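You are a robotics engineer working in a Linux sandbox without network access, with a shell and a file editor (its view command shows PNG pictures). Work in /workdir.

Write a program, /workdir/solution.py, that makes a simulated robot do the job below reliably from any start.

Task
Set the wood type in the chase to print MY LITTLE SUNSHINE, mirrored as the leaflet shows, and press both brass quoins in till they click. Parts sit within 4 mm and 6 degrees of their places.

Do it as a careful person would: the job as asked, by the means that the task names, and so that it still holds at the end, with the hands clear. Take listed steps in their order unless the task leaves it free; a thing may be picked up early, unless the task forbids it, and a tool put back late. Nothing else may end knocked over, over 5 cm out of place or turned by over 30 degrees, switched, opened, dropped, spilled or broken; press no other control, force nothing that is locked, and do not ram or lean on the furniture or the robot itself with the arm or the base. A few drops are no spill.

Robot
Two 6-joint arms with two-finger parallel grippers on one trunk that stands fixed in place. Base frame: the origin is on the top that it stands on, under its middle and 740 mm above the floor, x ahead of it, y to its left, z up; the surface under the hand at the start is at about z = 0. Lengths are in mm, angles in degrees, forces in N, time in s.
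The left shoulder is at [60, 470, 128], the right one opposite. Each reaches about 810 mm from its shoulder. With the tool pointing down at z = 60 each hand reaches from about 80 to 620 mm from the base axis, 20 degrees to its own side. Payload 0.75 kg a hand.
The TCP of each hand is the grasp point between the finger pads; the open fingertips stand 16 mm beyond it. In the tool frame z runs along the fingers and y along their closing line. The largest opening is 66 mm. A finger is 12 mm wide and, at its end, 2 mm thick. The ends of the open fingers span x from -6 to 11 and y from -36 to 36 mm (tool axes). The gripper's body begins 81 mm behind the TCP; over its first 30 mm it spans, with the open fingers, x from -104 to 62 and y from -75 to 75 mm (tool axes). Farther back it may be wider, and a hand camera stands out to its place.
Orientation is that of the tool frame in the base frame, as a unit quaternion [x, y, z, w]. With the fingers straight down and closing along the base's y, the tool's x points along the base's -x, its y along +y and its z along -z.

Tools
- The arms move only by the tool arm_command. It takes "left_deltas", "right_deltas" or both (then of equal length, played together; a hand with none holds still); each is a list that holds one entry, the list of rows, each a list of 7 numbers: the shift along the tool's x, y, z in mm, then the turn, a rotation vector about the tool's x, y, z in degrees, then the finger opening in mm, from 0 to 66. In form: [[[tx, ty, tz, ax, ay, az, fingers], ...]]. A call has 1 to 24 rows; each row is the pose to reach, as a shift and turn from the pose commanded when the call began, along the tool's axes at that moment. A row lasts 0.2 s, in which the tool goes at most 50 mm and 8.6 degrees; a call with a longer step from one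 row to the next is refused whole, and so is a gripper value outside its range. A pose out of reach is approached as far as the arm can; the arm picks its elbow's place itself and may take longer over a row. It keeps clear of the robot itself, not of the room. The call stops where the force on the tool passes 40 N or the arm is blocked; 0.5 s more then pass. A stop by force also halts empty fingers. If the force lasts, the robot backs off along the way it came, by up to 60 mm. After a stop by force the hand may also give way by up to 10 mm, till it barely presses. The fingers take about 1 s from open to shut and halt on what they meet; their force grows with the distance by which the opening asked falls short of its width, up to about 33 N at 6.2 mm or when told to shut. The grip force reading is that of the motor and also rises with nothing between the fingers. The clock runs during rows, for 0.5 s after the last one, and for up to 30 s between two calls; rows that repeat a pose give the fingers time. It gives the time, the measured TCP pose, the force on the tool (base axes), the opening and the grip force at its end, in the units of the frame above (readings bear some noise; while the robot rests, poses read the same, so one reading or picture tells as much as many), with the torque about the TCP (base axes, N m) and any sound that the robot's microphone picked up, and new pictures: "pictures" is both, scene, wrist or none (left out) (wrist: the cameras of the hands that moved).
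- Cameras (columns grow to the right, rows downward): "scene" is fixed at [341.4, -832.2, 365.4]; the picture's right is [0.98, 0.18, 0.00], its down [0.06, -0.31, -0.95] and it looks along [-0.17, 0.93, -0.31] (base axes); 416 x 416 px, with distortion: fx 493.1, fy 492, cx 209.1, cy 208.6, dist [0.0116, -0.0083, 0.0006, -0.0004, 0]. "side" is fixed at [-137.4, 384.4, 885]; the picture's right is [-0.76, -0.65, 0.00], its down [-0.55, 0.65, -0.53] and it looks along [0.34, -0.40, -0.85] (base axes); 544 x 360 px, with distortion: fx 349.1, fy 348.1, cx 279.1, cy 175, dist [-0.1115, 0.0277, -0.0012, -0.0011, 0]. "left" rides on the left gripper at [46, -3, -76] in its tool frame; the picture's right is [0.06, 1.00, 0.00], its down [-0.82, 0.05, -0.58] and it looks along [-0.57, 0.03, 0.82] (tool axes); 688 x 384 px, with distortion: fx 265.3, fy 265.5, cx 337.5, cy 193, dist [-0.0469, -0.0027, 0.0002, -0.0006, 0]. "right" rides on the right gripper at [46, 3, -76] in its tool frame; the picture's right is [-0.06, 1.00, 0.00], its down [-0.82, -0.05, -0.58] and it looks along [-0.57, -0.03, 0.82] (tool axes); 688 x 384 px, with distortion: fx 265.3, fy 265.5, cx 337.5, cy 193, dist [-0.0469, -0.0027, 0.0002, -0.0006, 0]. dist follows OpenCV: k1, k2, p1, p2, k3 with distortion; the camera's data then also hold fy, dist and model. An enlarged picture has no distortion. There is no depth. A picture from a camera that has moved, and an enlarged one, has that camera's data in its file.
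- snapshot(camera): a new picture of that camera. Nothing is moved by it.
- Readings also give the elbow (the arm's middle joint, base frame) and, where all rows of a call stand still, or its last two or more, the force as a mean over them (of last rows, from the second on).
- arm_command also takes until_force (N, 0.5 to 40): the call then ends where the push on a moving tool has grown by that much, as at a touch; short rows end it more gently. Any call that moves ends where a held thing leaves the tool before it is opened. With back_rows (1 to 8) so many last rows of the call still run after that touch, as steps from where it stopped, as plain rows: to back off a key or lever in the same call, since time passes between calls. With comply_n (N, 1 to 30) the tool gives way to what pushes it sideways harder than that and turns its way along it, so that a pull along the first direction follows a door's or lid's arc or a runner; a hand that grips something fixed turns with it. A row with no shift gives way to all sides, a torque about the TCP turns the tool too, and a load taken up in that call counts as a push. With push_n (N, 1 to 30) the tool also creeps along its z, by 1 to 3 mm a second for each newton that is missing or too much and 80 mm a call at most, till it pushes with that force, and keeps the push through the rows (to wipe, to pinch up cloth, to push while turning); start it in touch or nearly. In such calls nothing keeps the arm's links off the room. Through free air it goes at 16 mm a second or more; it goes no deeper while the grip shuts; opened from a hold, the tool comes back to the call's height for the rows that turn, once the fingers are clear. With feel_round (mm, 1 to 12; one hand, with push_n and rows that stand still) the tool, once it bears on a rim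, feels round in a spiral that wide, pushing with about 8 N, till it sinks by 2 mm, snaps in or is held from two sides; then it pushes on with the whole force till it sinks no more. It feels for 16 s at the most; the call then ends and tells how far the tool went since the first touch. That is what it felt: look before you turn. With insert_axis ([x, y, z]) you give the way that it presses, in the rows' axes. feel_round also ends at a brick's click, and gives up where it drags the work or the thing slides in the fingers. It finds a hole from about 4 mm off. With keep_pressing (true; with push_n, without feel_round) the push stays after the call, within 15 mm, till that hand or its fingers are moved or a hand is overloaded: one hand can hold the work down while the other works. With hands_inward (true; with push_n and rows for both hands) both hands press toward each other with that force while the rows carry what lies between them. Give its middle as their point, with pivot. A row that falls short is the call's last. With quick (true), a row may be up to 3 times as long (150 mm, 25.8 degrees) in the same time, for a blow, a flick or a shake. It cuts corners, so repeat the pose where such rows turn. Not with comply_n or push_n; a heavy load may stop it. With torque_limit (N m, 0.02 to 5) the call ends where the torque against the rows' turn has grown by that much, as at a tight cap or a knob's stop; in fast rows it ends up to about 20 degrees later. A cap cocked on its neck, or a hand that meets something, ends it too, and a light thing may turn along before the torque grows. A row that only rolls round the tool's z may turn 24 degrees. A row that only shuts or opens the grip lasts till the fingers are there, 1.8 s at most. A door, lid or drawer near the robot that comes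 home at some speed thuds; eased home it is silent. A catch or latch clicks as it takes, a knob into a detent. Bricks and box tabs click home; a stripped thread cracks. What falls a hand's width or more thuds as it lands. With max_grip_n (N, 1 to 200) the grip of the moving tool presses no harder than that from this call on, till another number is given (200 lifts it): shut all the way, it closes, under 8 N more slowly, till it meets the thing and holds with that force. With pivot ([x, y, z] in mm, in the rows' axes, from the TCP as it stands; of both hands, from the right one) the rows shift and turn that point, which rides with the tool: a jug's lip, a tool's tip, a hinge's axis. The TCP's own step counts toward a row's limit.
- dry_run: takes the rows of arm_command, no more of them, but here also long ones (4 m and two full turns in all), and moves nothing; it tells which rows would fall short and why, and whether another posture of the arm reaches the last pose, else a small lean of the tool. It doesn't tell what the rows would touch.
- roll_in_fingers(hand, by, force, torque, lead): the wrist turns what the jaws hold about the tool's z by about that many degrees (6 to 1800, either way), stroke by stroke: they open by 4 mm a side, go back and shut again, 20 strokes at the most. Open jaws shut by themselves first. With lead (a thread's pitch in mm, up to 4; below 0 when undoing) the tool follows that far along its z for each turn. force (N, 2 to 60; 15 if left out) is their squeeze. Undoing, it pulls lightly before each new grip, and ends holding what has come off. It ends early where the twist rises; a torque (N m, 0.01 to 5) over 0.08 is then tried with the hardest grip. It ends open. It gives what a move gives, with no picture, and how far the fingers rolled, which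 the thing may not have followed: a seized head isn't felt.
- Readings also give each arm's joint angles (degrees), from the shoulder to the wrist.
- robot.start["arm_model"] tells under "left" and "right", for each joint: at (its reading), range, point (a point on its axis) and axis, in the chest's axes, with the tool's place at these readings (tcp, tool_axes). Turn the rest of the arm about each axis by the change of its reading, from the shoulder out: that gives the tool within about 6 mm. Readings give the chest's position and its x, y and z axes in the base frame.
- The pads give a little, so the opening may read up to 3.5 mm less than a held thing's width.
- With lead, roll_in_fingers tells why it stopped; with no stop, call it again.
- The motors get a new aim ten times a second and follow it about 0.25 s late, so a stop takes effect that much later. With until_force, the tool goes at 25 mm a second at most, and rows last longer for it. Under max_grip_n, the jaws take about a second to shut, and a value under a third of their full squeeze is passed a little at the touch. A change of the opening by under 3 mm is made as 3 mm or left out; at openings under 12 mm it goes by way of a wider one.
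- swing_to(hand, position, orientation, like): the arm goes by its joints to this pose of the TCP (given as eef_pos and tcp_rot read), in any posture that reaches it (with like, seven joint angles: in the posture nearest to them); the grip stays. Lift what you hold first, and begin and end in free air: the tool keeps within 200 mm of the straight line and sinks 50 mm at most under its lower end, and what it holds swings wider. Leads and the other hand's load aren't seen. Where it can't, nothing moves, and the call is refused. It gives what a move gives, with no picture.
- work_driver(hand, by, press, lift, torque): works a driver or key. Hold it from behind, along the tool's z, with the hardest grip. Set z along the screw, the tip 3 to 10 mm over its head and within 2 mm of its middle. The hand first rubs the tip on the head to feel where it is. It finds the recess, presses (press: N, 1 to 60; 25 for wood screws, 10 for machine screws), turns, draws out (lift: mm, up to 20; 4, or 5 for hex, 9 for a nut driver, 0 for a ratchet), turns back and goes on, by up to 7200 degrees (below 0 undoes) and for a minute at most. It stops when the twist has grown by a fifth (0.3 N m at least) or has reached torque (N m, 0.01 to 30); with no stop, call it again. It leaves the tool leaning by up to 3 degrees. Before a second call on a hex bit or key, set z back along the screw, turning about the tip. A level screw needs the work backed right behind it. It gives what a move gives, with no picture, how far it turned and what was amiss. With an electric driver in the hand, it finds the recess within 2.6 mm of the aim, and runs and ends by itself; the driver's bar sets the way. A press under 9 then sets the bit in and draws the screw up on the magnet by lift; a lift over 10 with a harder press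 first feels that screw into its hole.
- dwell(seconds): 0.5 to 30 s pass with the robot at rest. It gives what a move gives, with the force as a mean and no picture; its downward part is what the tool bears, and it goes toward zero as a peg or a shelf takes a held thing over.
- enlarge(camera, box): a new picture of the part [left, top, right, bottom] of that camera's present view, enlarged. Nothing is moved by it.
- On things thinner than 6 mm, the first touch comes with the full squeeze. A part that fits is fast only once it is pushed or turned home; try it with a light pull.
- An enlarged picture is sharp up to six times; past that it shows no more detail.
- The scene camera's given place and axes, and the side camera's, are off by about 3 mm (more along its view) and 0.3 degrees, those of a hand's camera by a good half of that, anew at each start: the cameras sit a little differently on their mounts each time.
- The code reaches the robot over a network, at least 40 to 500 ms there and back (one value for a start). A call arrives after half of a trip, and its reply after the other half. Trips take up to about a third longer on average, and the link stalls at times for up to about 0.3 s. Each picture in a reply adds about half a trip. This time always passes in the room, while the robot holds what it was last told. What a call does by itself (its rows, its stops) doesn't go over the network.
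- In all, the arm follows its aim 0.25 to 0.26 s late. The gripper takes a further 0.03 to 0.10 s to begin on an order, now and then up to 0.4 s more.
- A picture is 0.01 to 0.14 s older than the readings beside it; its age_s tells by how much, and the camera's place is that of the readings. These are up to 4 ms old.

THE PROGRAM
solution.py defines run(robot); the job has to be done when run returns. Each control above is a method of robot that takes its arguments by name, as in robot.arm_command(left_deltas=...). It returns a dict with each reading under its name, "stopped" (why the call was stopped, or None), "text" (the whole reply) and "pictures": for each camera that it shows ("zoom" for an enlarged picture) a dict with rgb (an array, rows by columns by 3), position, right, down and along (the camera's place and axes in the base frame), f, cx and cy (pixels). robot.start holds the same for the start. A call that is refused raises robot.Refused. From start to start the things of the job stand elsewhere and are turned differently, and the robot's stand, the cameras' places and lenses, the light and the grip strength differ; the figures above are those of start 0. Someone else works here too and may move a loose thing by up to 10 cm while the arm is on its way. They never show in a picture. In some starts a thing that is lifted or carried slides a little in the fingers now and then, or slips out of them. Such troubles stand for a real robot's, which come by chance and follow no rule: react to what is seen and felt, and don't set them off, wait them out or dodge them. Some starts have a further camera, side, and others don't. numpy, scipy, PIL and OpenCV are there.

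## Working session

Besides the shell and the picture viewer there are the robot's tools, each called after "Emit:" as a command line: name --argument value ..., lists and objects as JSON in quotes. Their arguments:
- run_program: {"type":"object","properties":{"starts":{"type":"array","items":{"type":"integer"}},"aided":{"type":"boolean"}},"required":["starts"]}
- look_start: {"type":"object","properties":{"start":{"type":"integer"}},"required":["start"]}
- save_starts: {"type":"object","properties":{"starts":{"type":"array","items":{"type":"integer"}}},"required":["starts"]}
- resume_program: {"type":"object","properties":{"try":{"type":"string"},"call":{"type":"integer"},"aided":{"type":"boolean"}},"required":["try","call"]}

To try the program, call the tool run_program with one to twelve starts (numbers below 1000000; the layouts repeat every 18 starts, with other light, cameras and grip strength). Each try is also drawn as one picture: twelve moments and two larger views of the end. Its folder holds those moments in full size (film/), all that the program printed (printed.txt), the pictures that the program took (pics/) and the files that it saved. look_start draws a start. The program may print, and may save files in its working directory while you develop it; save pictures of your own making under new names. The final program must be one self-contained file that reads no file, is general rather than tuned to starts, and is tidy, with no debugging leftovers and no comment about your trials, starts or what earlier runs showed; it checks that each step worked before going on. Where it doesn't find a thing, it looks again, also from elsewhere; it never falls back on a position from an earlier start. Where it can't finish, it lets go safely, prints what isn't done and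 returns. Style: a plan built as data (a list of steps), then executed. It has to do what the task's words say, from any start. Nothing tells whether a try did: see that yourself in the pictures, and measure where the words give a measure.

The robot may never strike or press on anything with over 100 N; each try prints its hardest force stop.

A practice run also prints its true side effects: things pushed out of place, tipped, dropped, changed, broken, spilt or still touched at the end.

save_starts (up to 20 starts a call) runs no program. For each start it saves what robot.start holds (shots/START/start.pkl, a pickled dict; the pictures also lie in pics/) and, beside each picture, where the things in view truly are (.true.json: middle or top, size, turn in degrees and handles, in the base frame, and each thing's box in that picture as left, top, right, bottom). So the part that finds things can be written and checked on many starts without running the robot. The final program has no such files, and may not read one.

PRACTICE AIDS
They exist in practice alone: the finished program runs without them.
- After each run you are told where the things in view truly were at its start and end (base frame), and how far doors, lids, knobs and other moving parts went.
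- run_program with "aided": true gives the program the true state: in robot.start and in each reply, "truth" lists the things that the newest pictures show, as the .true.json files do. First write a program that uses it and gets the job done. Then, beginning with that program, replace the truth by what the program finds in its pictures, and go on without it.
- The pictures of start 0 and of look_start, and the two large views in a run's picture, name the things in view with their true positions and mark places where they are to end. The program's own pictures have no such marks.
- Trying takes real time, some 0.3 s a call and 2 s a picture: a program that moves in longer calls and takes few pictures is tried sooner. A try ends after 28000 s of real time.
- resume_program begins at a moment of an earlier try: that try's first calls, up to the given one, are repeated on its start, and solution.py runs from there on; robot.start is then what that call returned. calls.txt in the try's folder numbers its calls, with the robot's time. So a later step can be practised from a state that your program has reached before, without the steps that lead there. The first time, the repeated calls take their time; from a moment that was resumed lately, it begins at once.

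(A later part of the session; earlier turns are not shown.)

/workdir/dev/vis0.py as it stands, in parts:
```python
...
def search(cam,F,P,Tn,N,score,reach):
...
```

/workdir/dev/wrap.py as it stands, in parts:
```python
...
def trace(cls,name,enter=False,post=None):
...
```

Emit:
run_program --starts '[57,58,61,68]'

```text
start 57: the program ran to its end; ended at 1260 s after 803 calls; force stops 0; side effects: none; picture: runs/026_start57/film.png
truly, at the start (base frame, mm): letter m type block middle [88.0, -210.0, 12.0], turned 146.0 degrees; letter y type block middle [360.0, -122.0, 19.0], turned -10.0 degrees; blank spacing block middle [389.0, -412.0, 10.0], turned 139.0 degrees; letter l type block middle [181.0, 273.0, 19.0], turned 92.0 degrees; letter i type block middle [362.0, 308.0, 19.0], turned -131.0 degrees; letter t type block middle [357.0, -262.0, 19.0], turned 50.0 degrees; letter t type block middle [343.0, 73.0, 19.0], turned -174.0 degrees; letter l type block middle [169.0, 311.0, 19.0], turned 146.0 degrees; letter e type block middle [360.0, 6.0, 19.0], turned -8.0 degrees; letter s type block middle [331.0, -65.0, 19.0], turned -171.0 degrees; letter u type block middle [263.0, 294.0, 19.0], turned 83.0 degrees; letter n type block middle [239.0, -140.0, 19.0], turned 61.0 degrees; letter s type block middle [441.0, -75.0, 19.0], turned -17.0 degrees; letter h type block middle [214.0, 338.0, 19.0], turned -71.0 degrees; letter i type block middle [460.0, 113.0, 19.0], turned 15.0 degrees; letter n type block middle [131.0, -153.0, 12.0], turned -55.0 degrees
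truly, at the end (base frame, mm): letter m type block middle [275.0, -91.0, 22.0], turned -90.0 degrees; letter y type block middle [274.0, -73.0, 22.0], turned -90.0 degrees; blank spacing block middle [275.0, -57.0, 20.0], turned 90.0 degrees; letter l type block middle [275.0, -43.0, 22.0], turned -90.0 degrees; letter i type block middle [227.0, -15.0, 22.0], turned -90.0 degrees; letter t type block middle [275.0, 0.0, 22.0], turned -90.0 degrees; letter t type block middle [274.0, -16.0, 22.0], turned -90.0 degrees; letter l type block middle [275.0, 15.0, 22.0], turned -90.0 degrees; letter e type block middle [274.0, 30.0, 22.0], turned -90.0 degrees; letter s type block middle [227.0, -93.0, 22.0], turned -90.0 degrees; letter u type block middle [227.0, -78.0, 22.0], turned -90.0 degrees; letter n type block middle [227.0, -61.0, 22.0], turned 90.0 degrees; letter s type block middle [227.0, -45.0, 22.0], turned -90.0 degrees; letter h type block middle [227.0, -29.0, 22.0], turned -90.0 degrees; letter i type block middle [275.0, -30.0, 22.0], turned 90.0 degrees; letter n type block middle [226.0, 0.0, 22.0], turned -90.0 degrees
All steps are done.

start 58: the program ran to its end; ended at 1369 s after 860 calls; force stops 0; side effects: none; picture: runs/026_start58/film.png
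truly, at the start (base frame, mm): letter m type block middle [299.0, -260.0, 19.0], turned 39.0 degrees; letter y type block middle [354.0, -203.0, 19.0], turned -131.0 degrees; blank spacing block middle [262.0, -316.0, 17.0], turned 97.0 degrees; letter l type block middle [356.0, 261.0, 19.0], turned -93.0 degrees; letter i type block middle [279.0, 281.0, 19.0], turned 83.0 degrees; letter t type block middle [394.0, -296.0, 19.0], turned 98.0 degrees; letter t type block middle [495.0, -25.0, 19.0], turned 10.0 degrees; letter l type block middle [190.0, 224.0, 7.0], turned 37.0 degrees; letter e type block middle [487.0, -104.0, 19.0], turned -85.0 degrees; letter s type block middle [474.0, -259.0, 19.0], turned -160.0 degrees; letter u type block middle [304.0, 177.0, 19.0], turned -170.0 degrees; letter n type block middle [381.0, -336.0, 19.0], turned -118.0 degrees; letter s type block middle [464.0, -171.0, 19.0], turned 105.0 degrees; letter h type block middle [235.0, 260.0, 19.0], turned 53.0 degrees; letter i type block middle [418.0, 66.0, 19.0], turned 110.0 degrees; letter n type block middle [297.0, -377.0, 19.0], turned -109.0 degrees
truly, at the end (base frame, mm): letter m type block middle [324.0, -141.0, 22.0], turned -90.0 degrees; letter y type block middle [324.0, -122.0, 22.0], turned -90.0 degrees; blank spacing block middle [324.0, -106.0, 20.0], turned 90.0 degrees; letter l type block middle [324.0, -92.0, 22.0], turned -90.0 degrees; letter i type block middle [276.0, -64.0, 22.0], turned -90.0 degrees; letter t type block middle [324.0, -49.0, 22.0], turned -90.0 degrees; letter t type block middle [324.0, -65.0, 22.0], turned -90.0 degrees; letter l type block middle [324.0, -34.0, 22.0], turned -90.0 degrees; letter e type block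 middle [324.0, -20.0, 22.0], turned -90.0 degrees; letter s type block middle [276.0, -95.0, 22.0], turned -90.0 degrees; letter u type block middle [276.0, -127.0, 22.0], turned -90.0 degrees; letter n type block middle [276.0, -111.0, 22.0], turned 90.0 degrees; letter s type block middle [276.0, -143.0, 22.0], turned 90.0 degrees; letter h type block middle [276.0, -79.0, 22.0], turned -90.0 degrees; letter i type block middle [324.0, -79.0, 22.0], turned 90.0 degrees; letter n type block middle [276.0, -50.0, 22.0], turned 90.0 degrees
All steps are done.

start 61: the program ran to its end; ended at 1718 s after 971 calls; force stops 1, the hardest at 43 N; side effects: none; picture: runs/026_start61/film.png
truly, at the start (base frame, mm): letter m type block middle [382.0, -358.0, 10.0], turned -62.0 degrees; letter y type block middle [462.0, 66.0, 19.0], turned -39.0 degrees; blank spacing block middle [283.0, -255.0, 17.0], turned -49.0 degrees; letter l type block middle [178.0, 161.0, 19.0], turned -108.0 degrees; letter i type block middle [237.0, 359.0, 12.0], turned 45.0 degrees; letter t type block middle [371.0, -233.0, 19.0], turned 17.0 degrees; letter t type block middle [443.0, 129.0, 19.0], turned -20.0 degrees; letter l type block middle [244.0, 278.0, 19.0], turned -16.0 degrees; letter e type block middle [433.0, -94.0, 19.0], turned -80.0 degrees; letter s type block middle [392.0, -26.0, 19.0], turned -108.0 degrees; letter u type block middle [290.0, 356.0, 8.0], turned -4.0 degrees; letter n type block middle [118.0, -58.0, 12.0], turned 137.0 degrees; letter s type block middle [408.0, -187.0, 19.0], turned 79.0 degrees; letter h type block middle [392.0, 307.0, 19.0], turned 63.0 degrees; letter i type block middle [344.0, -47.0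, 19.0], turned 78.0 degrees; letter n type block middle [300.0, -335.0, 19.0], turned -149.0 degrees
truly, at the end (base frame, mm): letter m type block middle [274.0, -92.0, 22.0], turned -90.0 degrees; letter y type block middle [275.0, -74.0, 22.0], turned -90.0 degrees; blank spacing block middle [275.0, -58.0, 20.0], turned -90.0 degrees; letter l type block middle [275.0, -44.0, 22.0], turned -90.0 degrees; letter i type block middle [227.0, -16.0, 22.0], turned 90.0 degrees; letter t type block middle [274.0, -1.0, 22.0], turned -90.0 degrees; letter t type block middle [275.0, -17.0, 22.0], turned -90.0 degrees; letter l type block middle [274.0, 14.0, 22.0], turned -90.0 degrees; letter e type block middle [274.0, 29.0, 22.0], turned -90.0 degrees; letter s type block middle [226.0, -94.0, 22.0], turned 90.0 degrees; letter u type block middle [227.0, -79.0, 22.0], turned -90.0 degrees; letter n type block middle [227.0, -62.0, 22.0], turned 90.0 degrees; letter s type block middle [227.0, -46.0, 22.0], turned -90.0 degrees; letter h type block middle [227.0, -30.0, 22.0], turned -90.0 degrees; letter i type block middle [274.0, -31.0, 22.0], turned -90.0 degrees; letter n type block middle [227.0, -1.0, 22.0], turned -90.0 degrees
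A move was stopped and is begun anew: out of reach
A move was stopped and is begun anew: stopped in row 18 (right hand): the held thing left the tool; the commanded pose is now the measured one
A move was stopped and is begun anew: stopped in row 4 (right hand): the held thing left the tool; the commanded pose is now the measured one
A move was stopped and is begun anew: stopped in row 1 (left hand): the held thing left the tool; the commanded pose is now the measured one
A press was stopped and is begun anew: stopped in row 6 (left hand): the force on the tool passed its limit at 43 N (the readings are from after the stop); the commanded pose is now the measured one
All steps are done.

start 68: the program ran to its end; ended at 1265 s after 795 calls; force stops 0; side effects: none; picture: runs/026_start68/film.png
truly, at the start (base frame, mm): letter m type block middle [92.0, -268.0, 12.0], turned 124.0 degrees; letter y type block middle [431.0, -221.0, 19.0], turned -44.0 degrees; blank spacing block middle [115.0, -174.0, 10.0], turned 47.0 degrees; letter l type block middle [310.0, 290.0, 19.0], turned -153.0 degrees; letter i type block middle [280.0, 190.0, 19.0], turned 85.0 degrees; letter t type block middle [352.0, -291.0, 19.0], turned -120.0 degrees; letter t type block middle [390.0, 85.0, 19.0], turned 130.0 degrees; letter l type block middle [218.0, 175.0, 19.0], turned -168.0 degrees; letter e type block middle [390.0, 17.0, 19.0], turned 166.0 degrees; letter s type block middle [440.0, -109.0, 19.0], turned -77.0 degrees; letter u type block middle [202.0, 359.0, 12.0], turned 10.0 degrees; letter n type block middle [226.0, -176.0, 19.0], turned -47.0 degrees; letter s type block middle [323.0, -177.0, 19.0], turned -140.0 degrees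; letter h type block middle [225.0, 299.0, 19.0], turned 172.0 degrees; letter i type block middle [360.0, -36.0, 19.0], turned 179.0 degrees; letter n type block middle [279.0, -360.0, 11.0], turned 21.0 degrees
truly, at the end (base frame, mm): letter m type block middle [274.0, -92.0, 22.0], turned -90.0 degrees; letter y type block middle [274.0, -74.0, 22.0], turned -90.0 degrees; blank spacing block middle [275.0, -58.0, 20.0], turned 90.0 degrees; letter l type block middle [275.0, 15.0, 22.0], turned -90.0 degrees; letter i type block middle [226.0, -16.0, 22.0], turned 90.0 degrees; letter t type block middle [275.0, -1.0, 22.0], turned -90.0 degrees; letter t type block middle [275.0, -17.0, 22.0], turned -90.0 degrees; letter l type block middle [274.0, -44.0, 22.0], turned -90.0 degrees; letter e type block middle [275.0, 29.0, 22.0], turned -90.0 degrees; letter s type block middle [226.0, -46.0, 22.0], turned -90.0 degrees; letter u type block middle [227.0, -79.0, 22.0], turned -90.0 degrees; letter n type block middle [226.0, -62.0, 22.0], turned -90.0 degrees; letter s type block middle [227.0, -94.0, 22.0], turned 90.0 degrees; letter h type block middle [227.0, -30.0, 22.0], turned 90.0 degrees; letter i type block middle [274.0, -31.0, 22.0], turned 90.0 degrees; letter n type block middle [226.0, -1.0, 22.0], turned -90.0 degrees
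All steps are done.
```

```bash
cd /workdir/dev; cat > m6.py <<'E'
import glob,re,sys,numpy as np
for d in sorted(glob.glob('/workdir/runs/%s*'%sys.argv[1])):
    E=[];Q=[]
    for l in open(d+'/trace.txt'):
        m=re.search(r'settle T\[[^\]]*\] 1.2 -> (\w+) off\[([^\]]*)\]',l)
        if m: E.append(np.array(m[2].split(),float))
        m=re.search(r'settle T\[[^\]]*\] \(1.2 0.7 2.5\) -> (\w+) off\[([^\]]*)\]',l)
        if m: Q.append(m[2])
    E=np.array(E);print(d[-11:],len(E),'z>2:',(E[:,2]>2).sum(),'z<-2:',(E[:,2]<-2).sum(),'max z %.1f %.1f'%(E[:,2].min(),E[:,2].max()),'xy>2:',(abs(E[:,:2]).max(1)>2).sum(),Q)
E
python m6.py 026; cd ..; grep -nE "STOP|=== step" runs/026_start61/trace.txt | cut -c1-170
```

```text
026_start57 26 z>2: 0 z<-2: 0 max z -1.3 1.3 xy>2: 0 [' 0.3 -0.4  0.3', ' 0.6  0.1 -0.6']
026_start58 30 z>2: 0 z<-2: 0 max z -0.9 1.5 xy>2: 0 ['-0.5 -0.1 -0.1', ' 0.3 -0.3 -0.9']
026_start61 33 z>2: 0 z<-2: 0 max z -1.1 1.4 xy>2: 0 [' 1.2 -0.1  2. ', ' 1.  -0.6  0.6']
026_start68 26 z>2: 0 z<-2: 0 max z -1.3 1.0 xy>2: 0 [' 0.3 -0.4 -1.5', '-0.   0.3  0. ']
1:   0    0.0  === step 0 find the chase and gauge the arms wall 0
7:  54  123.9  === step 1 find the parts wall 96
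63: 114  215.7  === step 2 set M in row 1 wall 195
121: 167  303.9  === step 3 set Y in row 1 wall 271
170: 216  379.7  === step 4 set blank in row 1 wall 368
194: 234  426.2  === step 5 set L in row 1 wall 393
218: 256  467.0  === step 6 set I in row 1 wall 429
242: 279  508.0  === step 7 set T in row 1 wall 463
266: 302  548.9  === step 8 set T in row 1 wall 497
290: 322  583.9  === step 9 set L in row 1 wall 527
314: 341  617.6  === step 10 set E in row 1 wall 559
342: 364  655.5  === step 11 set S in row 2 wall 597
366: 389  694.4  === step 12 set U in row 2 wall 634
424: 446  794.4  === step 13 set N in row 2 wall 724
448: 466  825.0  === step 14 set S in row 2 wall 754
472: 487  863.4  === step 15 set H in row 2 wall 789
496: 509  904.7  === step 16 set I in row 2 wall 827
520: 527  936.4  === step 17 set N in row 2 wall 865
544: 546  968.5  === step 18 set E in row 2 wall 904
568: 565 1002.7  === step 19 set heart in row 2 wall 947
592: 586 1040.8  === step 20 look over the type wall 990
619: 610 1059.7  === step 21 set the quoin of row 1 wall 1016
677: 676 1168.1  === step 22 set the quoin of row 2 wall 1132
706: 707 1226.8    STOP stopped in row 18 (right hand): the held thing left the tool; the commanded pose is now the measured one
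817: 810 1438.1     STOP stopped in row 4 (right hand): the held thing left the tool; the commanded pose is now the measured one
855: 854 1522.3    STOP stopped in row 1 (left hand): the held thing left the tool; the commanded pose is now the measured one
915: 913 1629.1  === step 23 press the quoin of row 1 in wall 1614
926: 923 1653.0    STOP stopped in row 6 (left hand): the force on the tool passed its limit at 43 N (the readings are from after the stop); the commanded pose is now the
950: 936 1679.5  === step 24 press the quoin of row 2 in wall 1707
970: 946 1699.2  === step 25 proofread wall 1736
1000: 970 1710.8  === step 26 take the hands clear wall 1755
```

View /workdir/runs/026_start61/film.png

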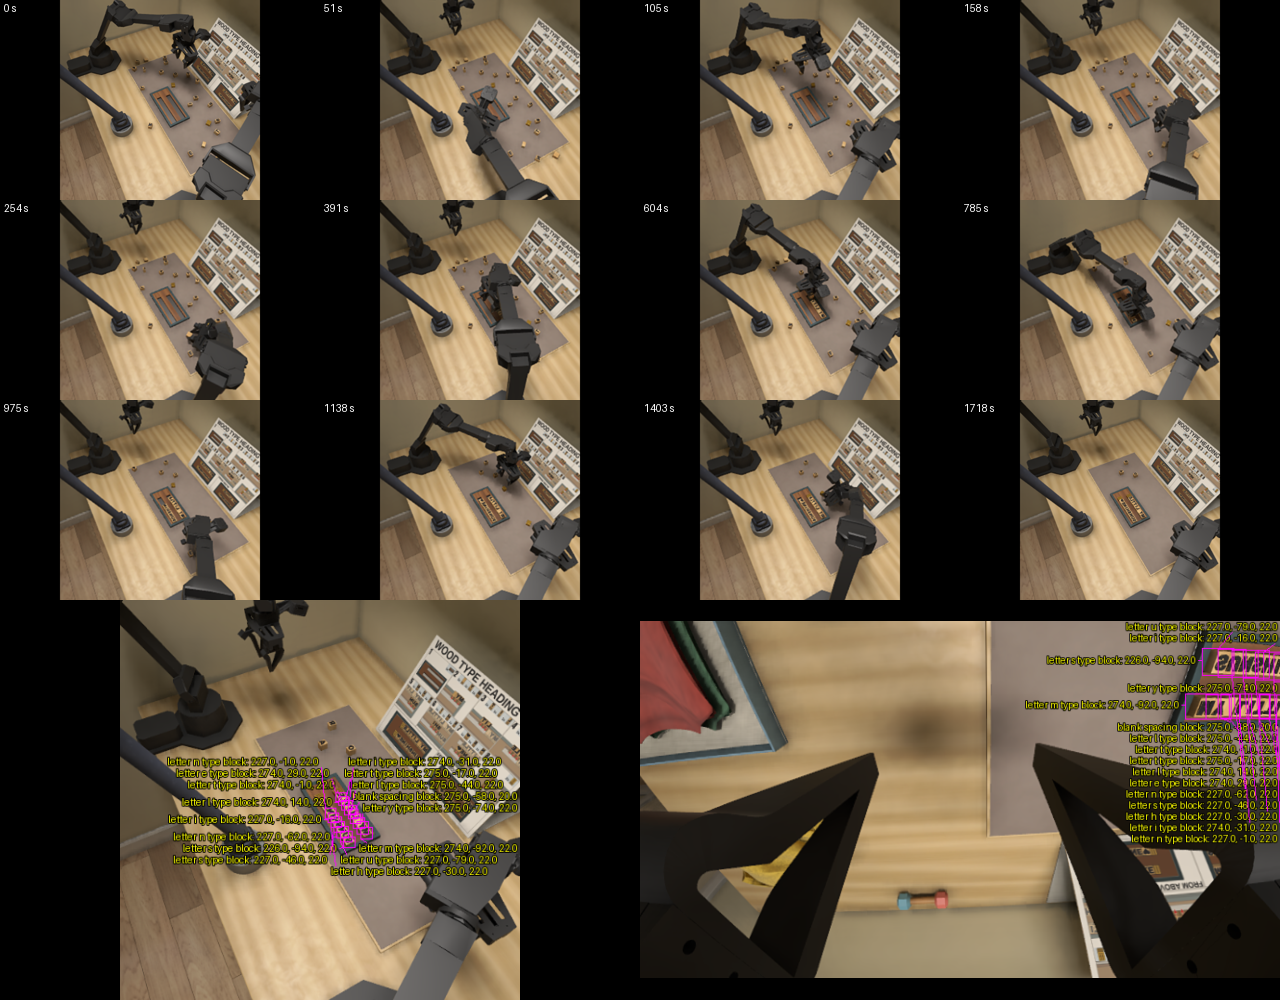

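```bash
cd /workdir; sed -n '677,712p;800,860p' runs/026_start61/trace.txt | cut -c1-190
```

```text
 676 1168.1  === step 22 set the quoin of row 2 wall 1132
 676 1168.1  set_part 1 9
 676 1168.1   next_move <quoin [ 366.9 -172.7   15. ] tilt90 yaw-148 h s0.83 m0.96> T[223.9  51.6  20. ] -> <right ax[-0. -1. -0.] z[-0.8  0.  -0.7] o34 site[370.8 -61.9  17. ]>  
 676 1168.1   pick <quoin [ 366.9 -172.7   15. ] tilt90 yaw-148 h s0.83 m0.96> <right ax[-0. -1. -0.] z[-0.8  0.  -0.7] o34 site[370.8 -61.9  17. ]>
 679 1178.0    observe right [ 366.9 -172.7   15. ] <quoin [ 366.9 -172.7   15. ] tilt90 yaw-148 h s0.83 m0.96> -> (<quoin [ 366.3 -172.6   14.5] tilt90 yaw-148 h s0.76 m0.70> V)  
 680 1180.5    glide T[ 373.1 -183.4   43.6] -> None off[-1.8 -1.3 -0.5] F[-1.6 -1.2  4.1] w34.0 
 681 1181.8    settle T[ 373.1 -183.4   43.6] (1.5 1.5 4) -> None off[-1.  -0.6 -0.1] 
 682 1183.5    glide T[ 373.1 -183.4   25.6] -> None off[-1.7 -0.2 -0.3] F[1.3 0.  4.7] w34.0 
 684 1186.2    settle T[ 373.1 -183.4   25.6] 1.2 -> None off[ 0.3  0.  -0.5] 
 687 1190.5    glide T[ 373.1 -183.4   33.6] T[ 373.1 -183.4   66.5] -> None off[-1.1 -0.5  0.5] F[ 0.7 -1.1 -8.2] w21.0 
 687 1190.5   pick -> True  
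 687 1190.5   put_down <right ax[-0. -1. -0.] z[-0.8  0.  -0.7] o34 site[370.8 -61.9  17. ]>
 690 1196.9    measure_held right -> None <quoin [ 3.1 -0.3 17.5] tilt131 yaw-90 h s0.90 m0.00> rot[ -0.  -41.4   0.2] 
 691 1199.2    glide T[370.5 -73.   35.9] -> None off[-0.7 -1.8 -4. ] F[1.  0.  5.7] w21.0 
 692 1200.5    settle T[370.5 -73.   35.9] 2 -> None off[-1.3 -0.4  0.7] 
 693 1202.2    glide T[370.5 -73.   29.9] -> None off[-0.1 -0.3 -0.3] F[-10.8  -8.7   4.5] w21.0 
 696 1205.5    glide T[370.5 -73.   48.9] -> None off[0.9 1.3 2.9] F[ 2.1  0.7 -9.1] w34.0 
 697 1207.2    glide T[ 370.4 -101.5   78. ] -> None off[ 0.3 -0.8  0.2] F[ 8.6  8.2 -6.3] w66.0 
 698 1207.2    observe right [370.8 -61.9  17. ] <quoin [370.8 -61.9  17. ] tilt0 yaw-0 h s0.90 m0.00> 14 -> (<quoin [370.7 -65.7  16.9] tilt0 yaw-179 h s1.00 m0.94> V)  
 698 1207.2   next_move <quoin [370.7 -65.7  16.9] tilt0 yaw-179 h s1.00 m0.94> T[223.9  51.6  20. ] -> <right ax[0. 1. 0.] z[ 0.  0. -1.] o34 siteNone>  
 698 1207.2   pick <quoin [370.7 -65.7  16.9] tilt0 yaw-179 h s1.00 m0.94> <right ax[0. 1. 0.] z[ 0.  0. -1.] o34 siteNone>
 700 1211.5    observe right [370.7 -65.7  16.9] <quoin [370.7 -65.7  16.9] tilt0 yaw-179 h s1.00 m0.94> -> (<quoin [370.5 -63.   16.9] tilt0 yaw-179 h s0.67 m0.96> V)  cpu1.2
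 701 1214.7    glide T[370.4 -60.5  53.4] -> None off[ 0.5 -0.5 -0.4] F[2.3 3.  6.7] w34.5 
 701 1214.7    settle T[370.4 -60.5  53.4] (1.5 1.5 4) -> None off[ 0.5 -0.5 -0.4] 
 702 1216.4    glide T[370.4 -60.5  35.4] -> None off[-1.7 -0.1 -1.2] F[3.7 3.7 5.9] w34.5 
 703 1217.7    settle T[370.4 -60.5  35.4] 1.2 -> None off[ 0.  -0.7 -1. ] 
 706 1221.8    glide T[370.4 -60.5  43.4] T[370.4 -60.5  75.7] -> None off[ 0.1  0.6 -0.6] F[-1.5 -3.  -9.2] w21.0 
 706 1221.8   pick -> True  cpu1.2
 706 1221.8   insert <right ax[0. 1. 0.] z[ 0.  0. -1.] o34 siteNone> 1
 707 1226.8    STOP stopped in row 18 (right hand): the held thing left the tool; the commanded pose is now the measured one
 707 1226.8    TEXT ['stopped in row 18 (right hand): the held thing left the tool; the commanded pose is now the measured one']
 707 1226.8   clear_hand
 707 1226.8    recover
 708 1228.9     glide T[275.9  12.3 118.9] -> None off[-0.3 -1.  -1. ] F[ -1.   -4.1 -10.2] w0.0 
 709 1229.8   identify <None [219.3  77.6  27.5] tilt0 yaw-180 h[21.7 21.5 18.7] s0.70 m0.00>
 711 1232.9    observe right [219.3  77.6  27.5] <None [219.3  77.6  27.5] tilt0 yaw-180 h[21.7 21.5 18.7] s0.70 m0.00> -> (None V)  cpu1.1
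 792 1410.4     measure_held right -> None <None [ 4.9 -0.4 27.2] tilt118 yaw180 h[15.7 20.7 18.8] s1.00 m0.00> rot[ -0.  -27.7   0.1] 
 793 1412.4     glide T[379.3 -16.4  44.6] -> None off[ 1.1  0.3 -0.8] F[-14.9 -17.1   0. ] w15.0 
 793 1412.4     settle T[379.3 -16.4  44.6] 2 -> None off[ 1.1  0.3 -0.8] 
 794 1413.9     glide T[379.3 -16.4  38.6] -> None off[ 0.5 -0.8 -1.6] F[5.5 2.  7.7] w15.0 
 797 1417.4     glide T[379.3 -16.4  57.6] -> None off[0.2 0.9 2.9] F[-1.6 -3.1 -9.1] w28.0 
 798 1419.1     glide T[388.2 -31.7  95.2] -> None off[ 1.3 -0.2  5.5] F[-4.  -3.9 -8.7] w66.0 
 799 1419.1     observe right [370.4  -1.9  17.8] <None [370.4  -1.9  17.8] tilt90 yaw0 h[15.7 20.7 18.8] s1.00 m0.00> 14 -> (<None [373.6  -5.3  17.6] tilt0 yaw120 h[15.2 22.2 21.1] s0.91 m
 799 1419.1    identify <None [373.6  -5.3  17.6] tilt0 yaw120 h[15.2 22.2 21.1] s0.91 m0.00>
 801 1422.5     observe right [373.6  -5.3  17.6] <None [373.6  -5.3  17.6] tilt0 yaw120 h[15.2 22.2 21.1] s0.91 m0.00> -> (<quoin [373.5  -6.   17.9] tilt90 yaw-5 h s0.89 m0.98> V)  
 801 1422.5    identify -> (<quoin [373.5  -6.   17.9] tilt90 yaw-5 h s0.89 m0.98> False)  
 801 1422.5   next_move <quoin [373.5  -6.   17.9] tilt90 yaw-5 h s0.89 m0.98> T[223.9  51.6  20. ] -> <right ax[1. 0. 0.] z[0.  0.9 0.3] o28 site[370.3  18.1  18. ]>  cpu1.4
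 801 1422.5   pick <quoin [373.5  -6.   17.9] tilt90 yaw-5 h s0.89 m0.98> <right ax[1. 0. 0.] z[0.  0.9 0.3] o28 site[370.3  18.1  18. ]>
 803 1426.7    observe right [373.5  -6.   17.9] <quoin [373.5  -6.   17.9] tilt90 yaw-5 h s0.89 m0.98> -> (<quoin [374.3  -7.1  17.5] tilt90 yaw-153 h s1.00 m0.00> V)  
 804 1429.1    glide T[378.4 -14.3  49.5] -> None off[-0.9  0.  -2.2] F[5.4 4.8 5.8] w30.2 
 804 1429.1    settle T[378.4 -14.3  49.5] (1.5 1.5 4) -> None off[-0.9  0.  -2.2] 
 805 1430.7    glide T[378.4 -14.3  31.5] -> None off[-0.   0.4 -1.8] F[3.5 4.3 5.6] w27.2 
 807 1433.3    settle T[378.4 -14.3  31.5] 1.2 -> None off[-0.   0.5  1.4] 
 810 1438.1     STOP stopped in row 4 (right hand): the held thing left the tool; the commanded pose is now the measured one
 810 1438.1     TEXT ['stopped in row 4 (right hand): the held thing left the tool; the commanded pose is now the measured one']
 810 1438.1   clear_hand
 810 1438.1    recover
 811 1440.2     glide T[378.3 -14.1 123.4] -> None off[ 0.5 -0.8 -3.3] F[-2.1 -2.4 -9.4] w0.0 
 812 1441.2   survey f [374.3  -6.8   0. ] 1
 813 1446.2    scan right 1
 815 1446.2     observe right [211.   98.5  15. ] -> (<None [224.6  73.3  31.9] tilt27 yaw92 h[21.5 22.  15.9] s0.86 m0.00> V)  cpu2.7
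 816 1446.2     observe right [389.5   1.   15. ] -> (<quoin [399.4   2.8  15.1] tilt90 yaw-136 h s0.89 m0.94> V)  cpu1.1
 817 1446.2     observe right [269.5 119.5  15. ] -> (None V)  
 818 1446.2     observe right [ 203.5 -110.    15. ] -> (<None [206.4 -90.1  32.5] tilt26 yaw91 h[17.8 22.3 21.5] s0.86 m0.00> V)  cpu3.5
 818 1446.2   next_move <quoin [399.4   2.8  15.1] tilt90 yaw-136 h s0.89 m0.94> T[223.9  51.6  20. ] -> <left ax[0. 1. 0.] z[ 0.8  0.  -0.6] o34 site[429.9  78.5  17. ]>  
 818 1446.2   pick <quoin [399.4   2.8  15.1] tilt90 yaw-136 h s0.89 m0.94> <left ax[0. 1. 0.] z[ 0.8  0.  -0.6] o34 site[429.9  78.5  17. ]>
 823 1472.9    observe left [399.4   2.8  15.1] <quoin [399.4   2.8  15.1] tilt90 yaw-136 h s0.89 m0.94> -> (<quoin [399.4   1.8  14.5] tilt90 yaw-136 h s0.87 m0.00> V)  
 824 1475.1    glide T[391.3  10.1  44.9] -> None off[ 3.3  0.9 -5.6] F[-6.   9.2  3.4] w34.2 
 825 1476.4    settle T[391.3  10.1  44.9] (1.5 1.5 4) -> None off[ 1.4 -0.5  1.8] 
 826 1478.1    glide T[391.3  10.1  26.9] -> None off[-1.1  2.2 -7.2] F[ 1.5 -0.1  6.7] w34.2 
 827 1479.4    settle T[391.3  10.1  26.9] 1.2 -> None off[ 0.9  0.5 -0.9] 
 830 1483.7    glide T[391.3  10.1  34.9] T[391.3  10.1  67.3] -> None off[ 0.9  0.3 -1.4] F[-1.   2.2 -8.9] w21.0 
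 830 1483.7   pick -> True  
 830 1483.7   put_down <left ax[0. 1. 0.] z[ 0.8  0.  -0.6] o34 site[429.9  78.5  17. ]>
 833 1492.8    measure_held left -> None <quoin [ 3.8 -0.1 19.3] tilt105 yaw89 h s0.81 m0.00> rot[ -0.9 -14.6  -0.5] 
 834 1495.0    glide T[419.1  72.3  38.4] -> None off[ 0.5  1.6 -5.4] F[ 2.1 -4.4  5.1] w21.0 
 836 1497.6    settle T[419.1  72.3  38.4] 2 -> None off[-0.3 -0.3 -1.1] 
 837 1499.1    glide T[419.1  72.3  32.4] -> None off[ 0.9  1.1 -4. ] F[ 0.8 -4.5  3.5] w21.0 
 840 1502.7    glide T[419.1  72.3  51.4] -> None off[ 1.8  0.3 -1. ] F[ 2.5 -2.5 -6.7] w34.0 
 841 1504.6    glide T[392.2  56.8  77.2] -> None off[ 0.3  0.5 -2. ] F[-0.4  3.9 -7.5] w66.0 
 842 1504.6    observe left [429.9  78.5  17. ] <quoin [429.9  78.5  17. ] tilt0 yaw120 h s0.81 m0.00> 14 -> (<quoin [428.7  78.7  16.8] tilt0 yaw-61 h s0.90 m0.93> V)  
 842 1504.6   next_move <quoin [428.7  78.7  16.8] tilt0 yaw-61 h s0.90 m0.93> T[223.9  51.6  20. ] -> <left ax[-0. -1. -0.] z[ 0.  0. -1.] o34 siteNone>  
 842 1504.6   pick <quoin [428.7  78.7  16.8] tilt0 yaw-61 h s0.90 m0.93> <left ax[-0. -1. -0.] z[ 0.  0. -1.] o34 siteNone>
 844 1508.3    observe left [428.7  78.7  16.8] <quoin [428.7  78.7  16.8] tilt0 yaw-61 h s0.90 m0.93> -> (<quoin [431.6  80.5  16.6] tilt0 yaw-60 h s0.84 m0.97> V)  
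 845 1510.3    glide T[434.6  82.2  53.1] -> None off[ 1.7  0.8 -9.1] F[1.3 0.3 3.4] w34.5 
 847 1513.0    settle T[434.6  82.2  53.1] (1.5 1.5 4) -> None off[-0.3  1.4 -1.9] 
 848 1514.7    glide T[434.6  82.2  35.1] -> None off[-1.3  2.  -6. ] F[ 3.3 -4.1  6. ] w34.5 
 850 1517.3    settle T[434.6  82.2  35.1] 1.2 -> None off[0.7 0.2 1. ] 
 853 1521.2    glide T[434.6  82.2  43.1] T[434.6  82.2  75.6] -> None off[ 0.7 -0.3 -1.6] F[-3.4  3.  -8.8] w21.2 
 853 1521.2   pick -> True  
 853 1521.2   insert <left ax[-0. -1. -0.] z[ 0.  0. -1.] o34 siteNone> 1
 854 1522.3    STOP stopped in row 1 (left hand): the held thing left the tool; the commanded pose is now the measured one
 854 1522.3    TEXT ['stopped in row 1 (left hand): the held thing left the tool; the commanded pose is now the measured one']
 854 1522.3   clear_hand
 854 1522.3    recover
 855 1524.4     glide T[434.2  81.3 123.5] -> None off[ 1.   0.4 -4.7] F[-3.1  4.5 -8.4] w0.0 
 856 1525.3   identify <None [224.6  73.3  31.9] tilt27 yaw92 h[21.5 22.  15.9] s0.86 m0.00>
```

```bash
cd /workdir; sed -n '915,970p' runs/026_start61/trace.txt | cut -c1-190; grep -c "left the tool" runs/02[3-6]*/trace.txt
```

```text
 913 1629.1  === step 23 press the quoin of row 1 in wall 1614
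 913 1629.1  lock 0
 915 1631.4   see_in_row left 0 9 -> <quoin [272.7  46.5  19.9] tilt0 yaw0 h s0.98 m0.95>  
 916 1633.9   glide T[272.7  49.5  76.1] -> None off[ 0.3  0.5 -3.4] F[ 2.9 -5.1  6.1] w14.0 
 917 1635.5   glide T[272.7  49.5  52.1] -> None off[ 0.7  0.5 -1.4] F[ 1.8 -4.4  5.7] w11.0 
 917 1635.5   settle T[272.7  49.5  52.1] (1.2 1.2 2) -> None off[ 0.7  0.5 -1.4] 
 918 1637.2   glide T[272.7  49.5  44.1] -> None off[0.2 0.3 1.3] F[ 2.6 -4.3 11.7] w11.0 
 919 1640.7   press 12 [272.7  46.5  30.1] -> None tip[273.6  44.2  28.2] F[6.7, -10.6, 16.8] 
 920 1644.2   press 17 [272.7  46.5  30.1] -> None tip[273.5  44.1  28.1] F[5.8, -9.0, 21.7] 
 921 1647.7   press 22 [272.7  46.5  30.1] -> None tip[273.   44.3  27.8] F[7.0, -11.0, 27.5] 
 922 1651.2   press 27 [272.7  46.5  30.1] -> None tip[273.1  43.9  27.8] F[6.7, -11.7, 32.5] 
 923 1653.0    STOP stopped in row 6 (left hand): the force on the tool passed its limit at 43 N (the readings are from after the stop); the commanded pose is now the measured one
 923 1653.0    TEXT ['stops so far: 1, the hardest at 43 N', 'stopped in row 6 (left hand): the force on the tool passed its limit at 43 N (the readings are from after the stop); the command
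 923 1653.0   recover
 924 1655.1     TEXT ['stops so far: 1, the hardest at 43 N']
 924 1655.1    glide T[272.4  48.6  89.6] -> None off[ 0.  -0.7 -1.5] F[-0.7  1.1 -9.2] w11.0 
 925 1657.2     TEXT ['stops so far: 1, the hardest at 43 N']
 925 1657.2    glide T[272.4  47.9 133.1] -> None off[-0.2 -1.7 12.6] F[ 0.1  2.1 -8.9] w11.0 
 927 1663.2   TEXT ['stops so far: 1, the hardest at 43 N']
 928 1665.1   TEXT ['stops so far: 1, the hardest at 43 N']
 929 1665.1   see_in_row left 0 9 -> <quoin [272.3  47.8  19.5] tilt0 yaw0 h s0.86 m0.94>  
 930 1667.6    TEXT ['stops so far: 1, the hardest at 43 N']
 930 1667.6   glide T[272.3  44.8  76.1] -> None off[-1.5  2.8 -5.3] F[-1.6  3.6  1.4] w13.8 
 931 1669.1    TEXT ['stops so far: 1, the hardest at 43 N']
 931 1669.1   glide T[272.3  44.8  52.1] -> None off[-0.2  1.  -1.6] F[ 2.6 -2.6  6. ] w13.8 
 931 1669.1   settle T[272.3  44.8  52.1] (1.2 1.2 2) -> None off[-0.2  1.  -1.6] 
 932 1670.8    TEXT ['stops so far: 1, the hardest at 43 N']
 932 1670.8   glide T[272.3  44.8  44.1] -> None off[-0.4  1.1  0.1] F[ 2.6 -3.9 13. ] w13.8 
 933 1674.3    TEXT ['heard: snap', 'stops so far: 1, the hardest at 43 N']
 933 1674.3   press 12 [272.3  47.8  30.1] -> None tip[271.9  48.6  28.4] F[3.4, -5.4, 18.0] 
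 933 1674.3   recover
 934 1676.4     TEXT ['stops so far: 1, the hardest at 43 N']
 934 1676.4    glide T[272.   45.6  89.4] -> None off[ -1.9   0.6 -14.3] F[-0.6  3.3 -8.5] w13.8 
 935 1678.5     TEXT ['stops so far: 1, the hardest at 43 N']
 935 1678.5    glide T[270.2  45.9 120. ] -> None off[ 1.  -1.2 11.4] F[-2.4  1.  -8.6] w13.8 
 936 1679.5  === step 24 press the quoin of row 2 in wall 1707
 936 1679.5  lock 1
 937 1681.4   TEXT ['stops so far: 1, the hardest at 43 N']
 938 1681.4   see_in_row left 1 9 -> <quoin [224.3  56.3  19.5] tilt0 yaw0 h s0.77 m0.94>  
 939 1683.8    TEXT ['stops so far: 1, the hardest at 43 N']
 939 1683.8   glide T[224.3  53.3  76.3] -> None off[ 1.2  1.7 -3.2] F[-3.5  6.   0.9] w15.2 
 940 1685.3    TEXT ['stops so far: 1, the hardest at 43 N']
 940 1685.3   glide T[224.3  53.3  52.3] -> None off[ 0.7  0.6 -0.6] F[ 2.  -3.8  6.2] w11.5 
 940 1685.3   settle T[224.3  53.3  52.3] (1.2 1.2 2) -> None off[ 0.7  0.6 -0.6] 
 941 1687.0    TEXT ['stops so far: 1, the hardest at 43 N']
 941 1687.0   glide T[224.3  53.3  44.3] -> None off[ 1.  -0.7  1.1] F[ 3.9 -9.4 16. ] w11.8 
 942 1690.5    TEXT ['stops so far: 1, the hardest at 43 N']
 942 1690.5   press 12 [224.3  56.3  30.3] -> None tip[225.1  55.6  29.3] F[4.8, -8.4, 17.2] 
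 943 1694.0    TEXT ['heard: snap', 'stops so far: 1, the hardest at 43 N']
 943 1694.0   press 17 [224.3  56.3  30.3] -> None tip[225.1  56.1  28.5] F[4.8, -6.8, 21.2] 
 943 1694.0   recover
 944 1696.2     TEXT ['stops so far: 1, the hardest at 43 N']
 944 1696.2    glide T[224.9  53.4  89.5] -> None off[ -4.6   5.7 -18.9] F[ 0.1  2.2 -8.2] w11.5 
 945 1698.3     TEXT ['stops so far: 1, the hardest at 43 N']
 945 1698.3    glide T[220.6  58.5 115.5] -> None off[ 0.1 -2.4 11.3] F[-0.3  1.2 -8.6] w11.5 
 946 1699.2  === step 25 proofread wall 1736
runs/023_start37/trace.txt:0
runs/023_start41/trace.txt:0
runs/023_start49/trace.txt:2
runs/023_start53/trace.txt:0
runs/024_start42/trace.txt:0
runs/024_start46/trace.txt:0
runs/024_start51/trace.txt:0
runs/024_start53/trace.txt:0
runs/025_start54/trace.txt:4
runs/025_start56/trace.txt:0
runs/025_start62/trace.txt:0
runs/025_start63/trace.txt:0
runs/025_start65/trace.txt:0
runs/025_start66/trace.txt:4
runs/026_start57/trace.txt:0
runs/026_start58/trace.txt:0
runs/026_start61/trace.txt:6
runs/026_start68/trace.txt:0
```

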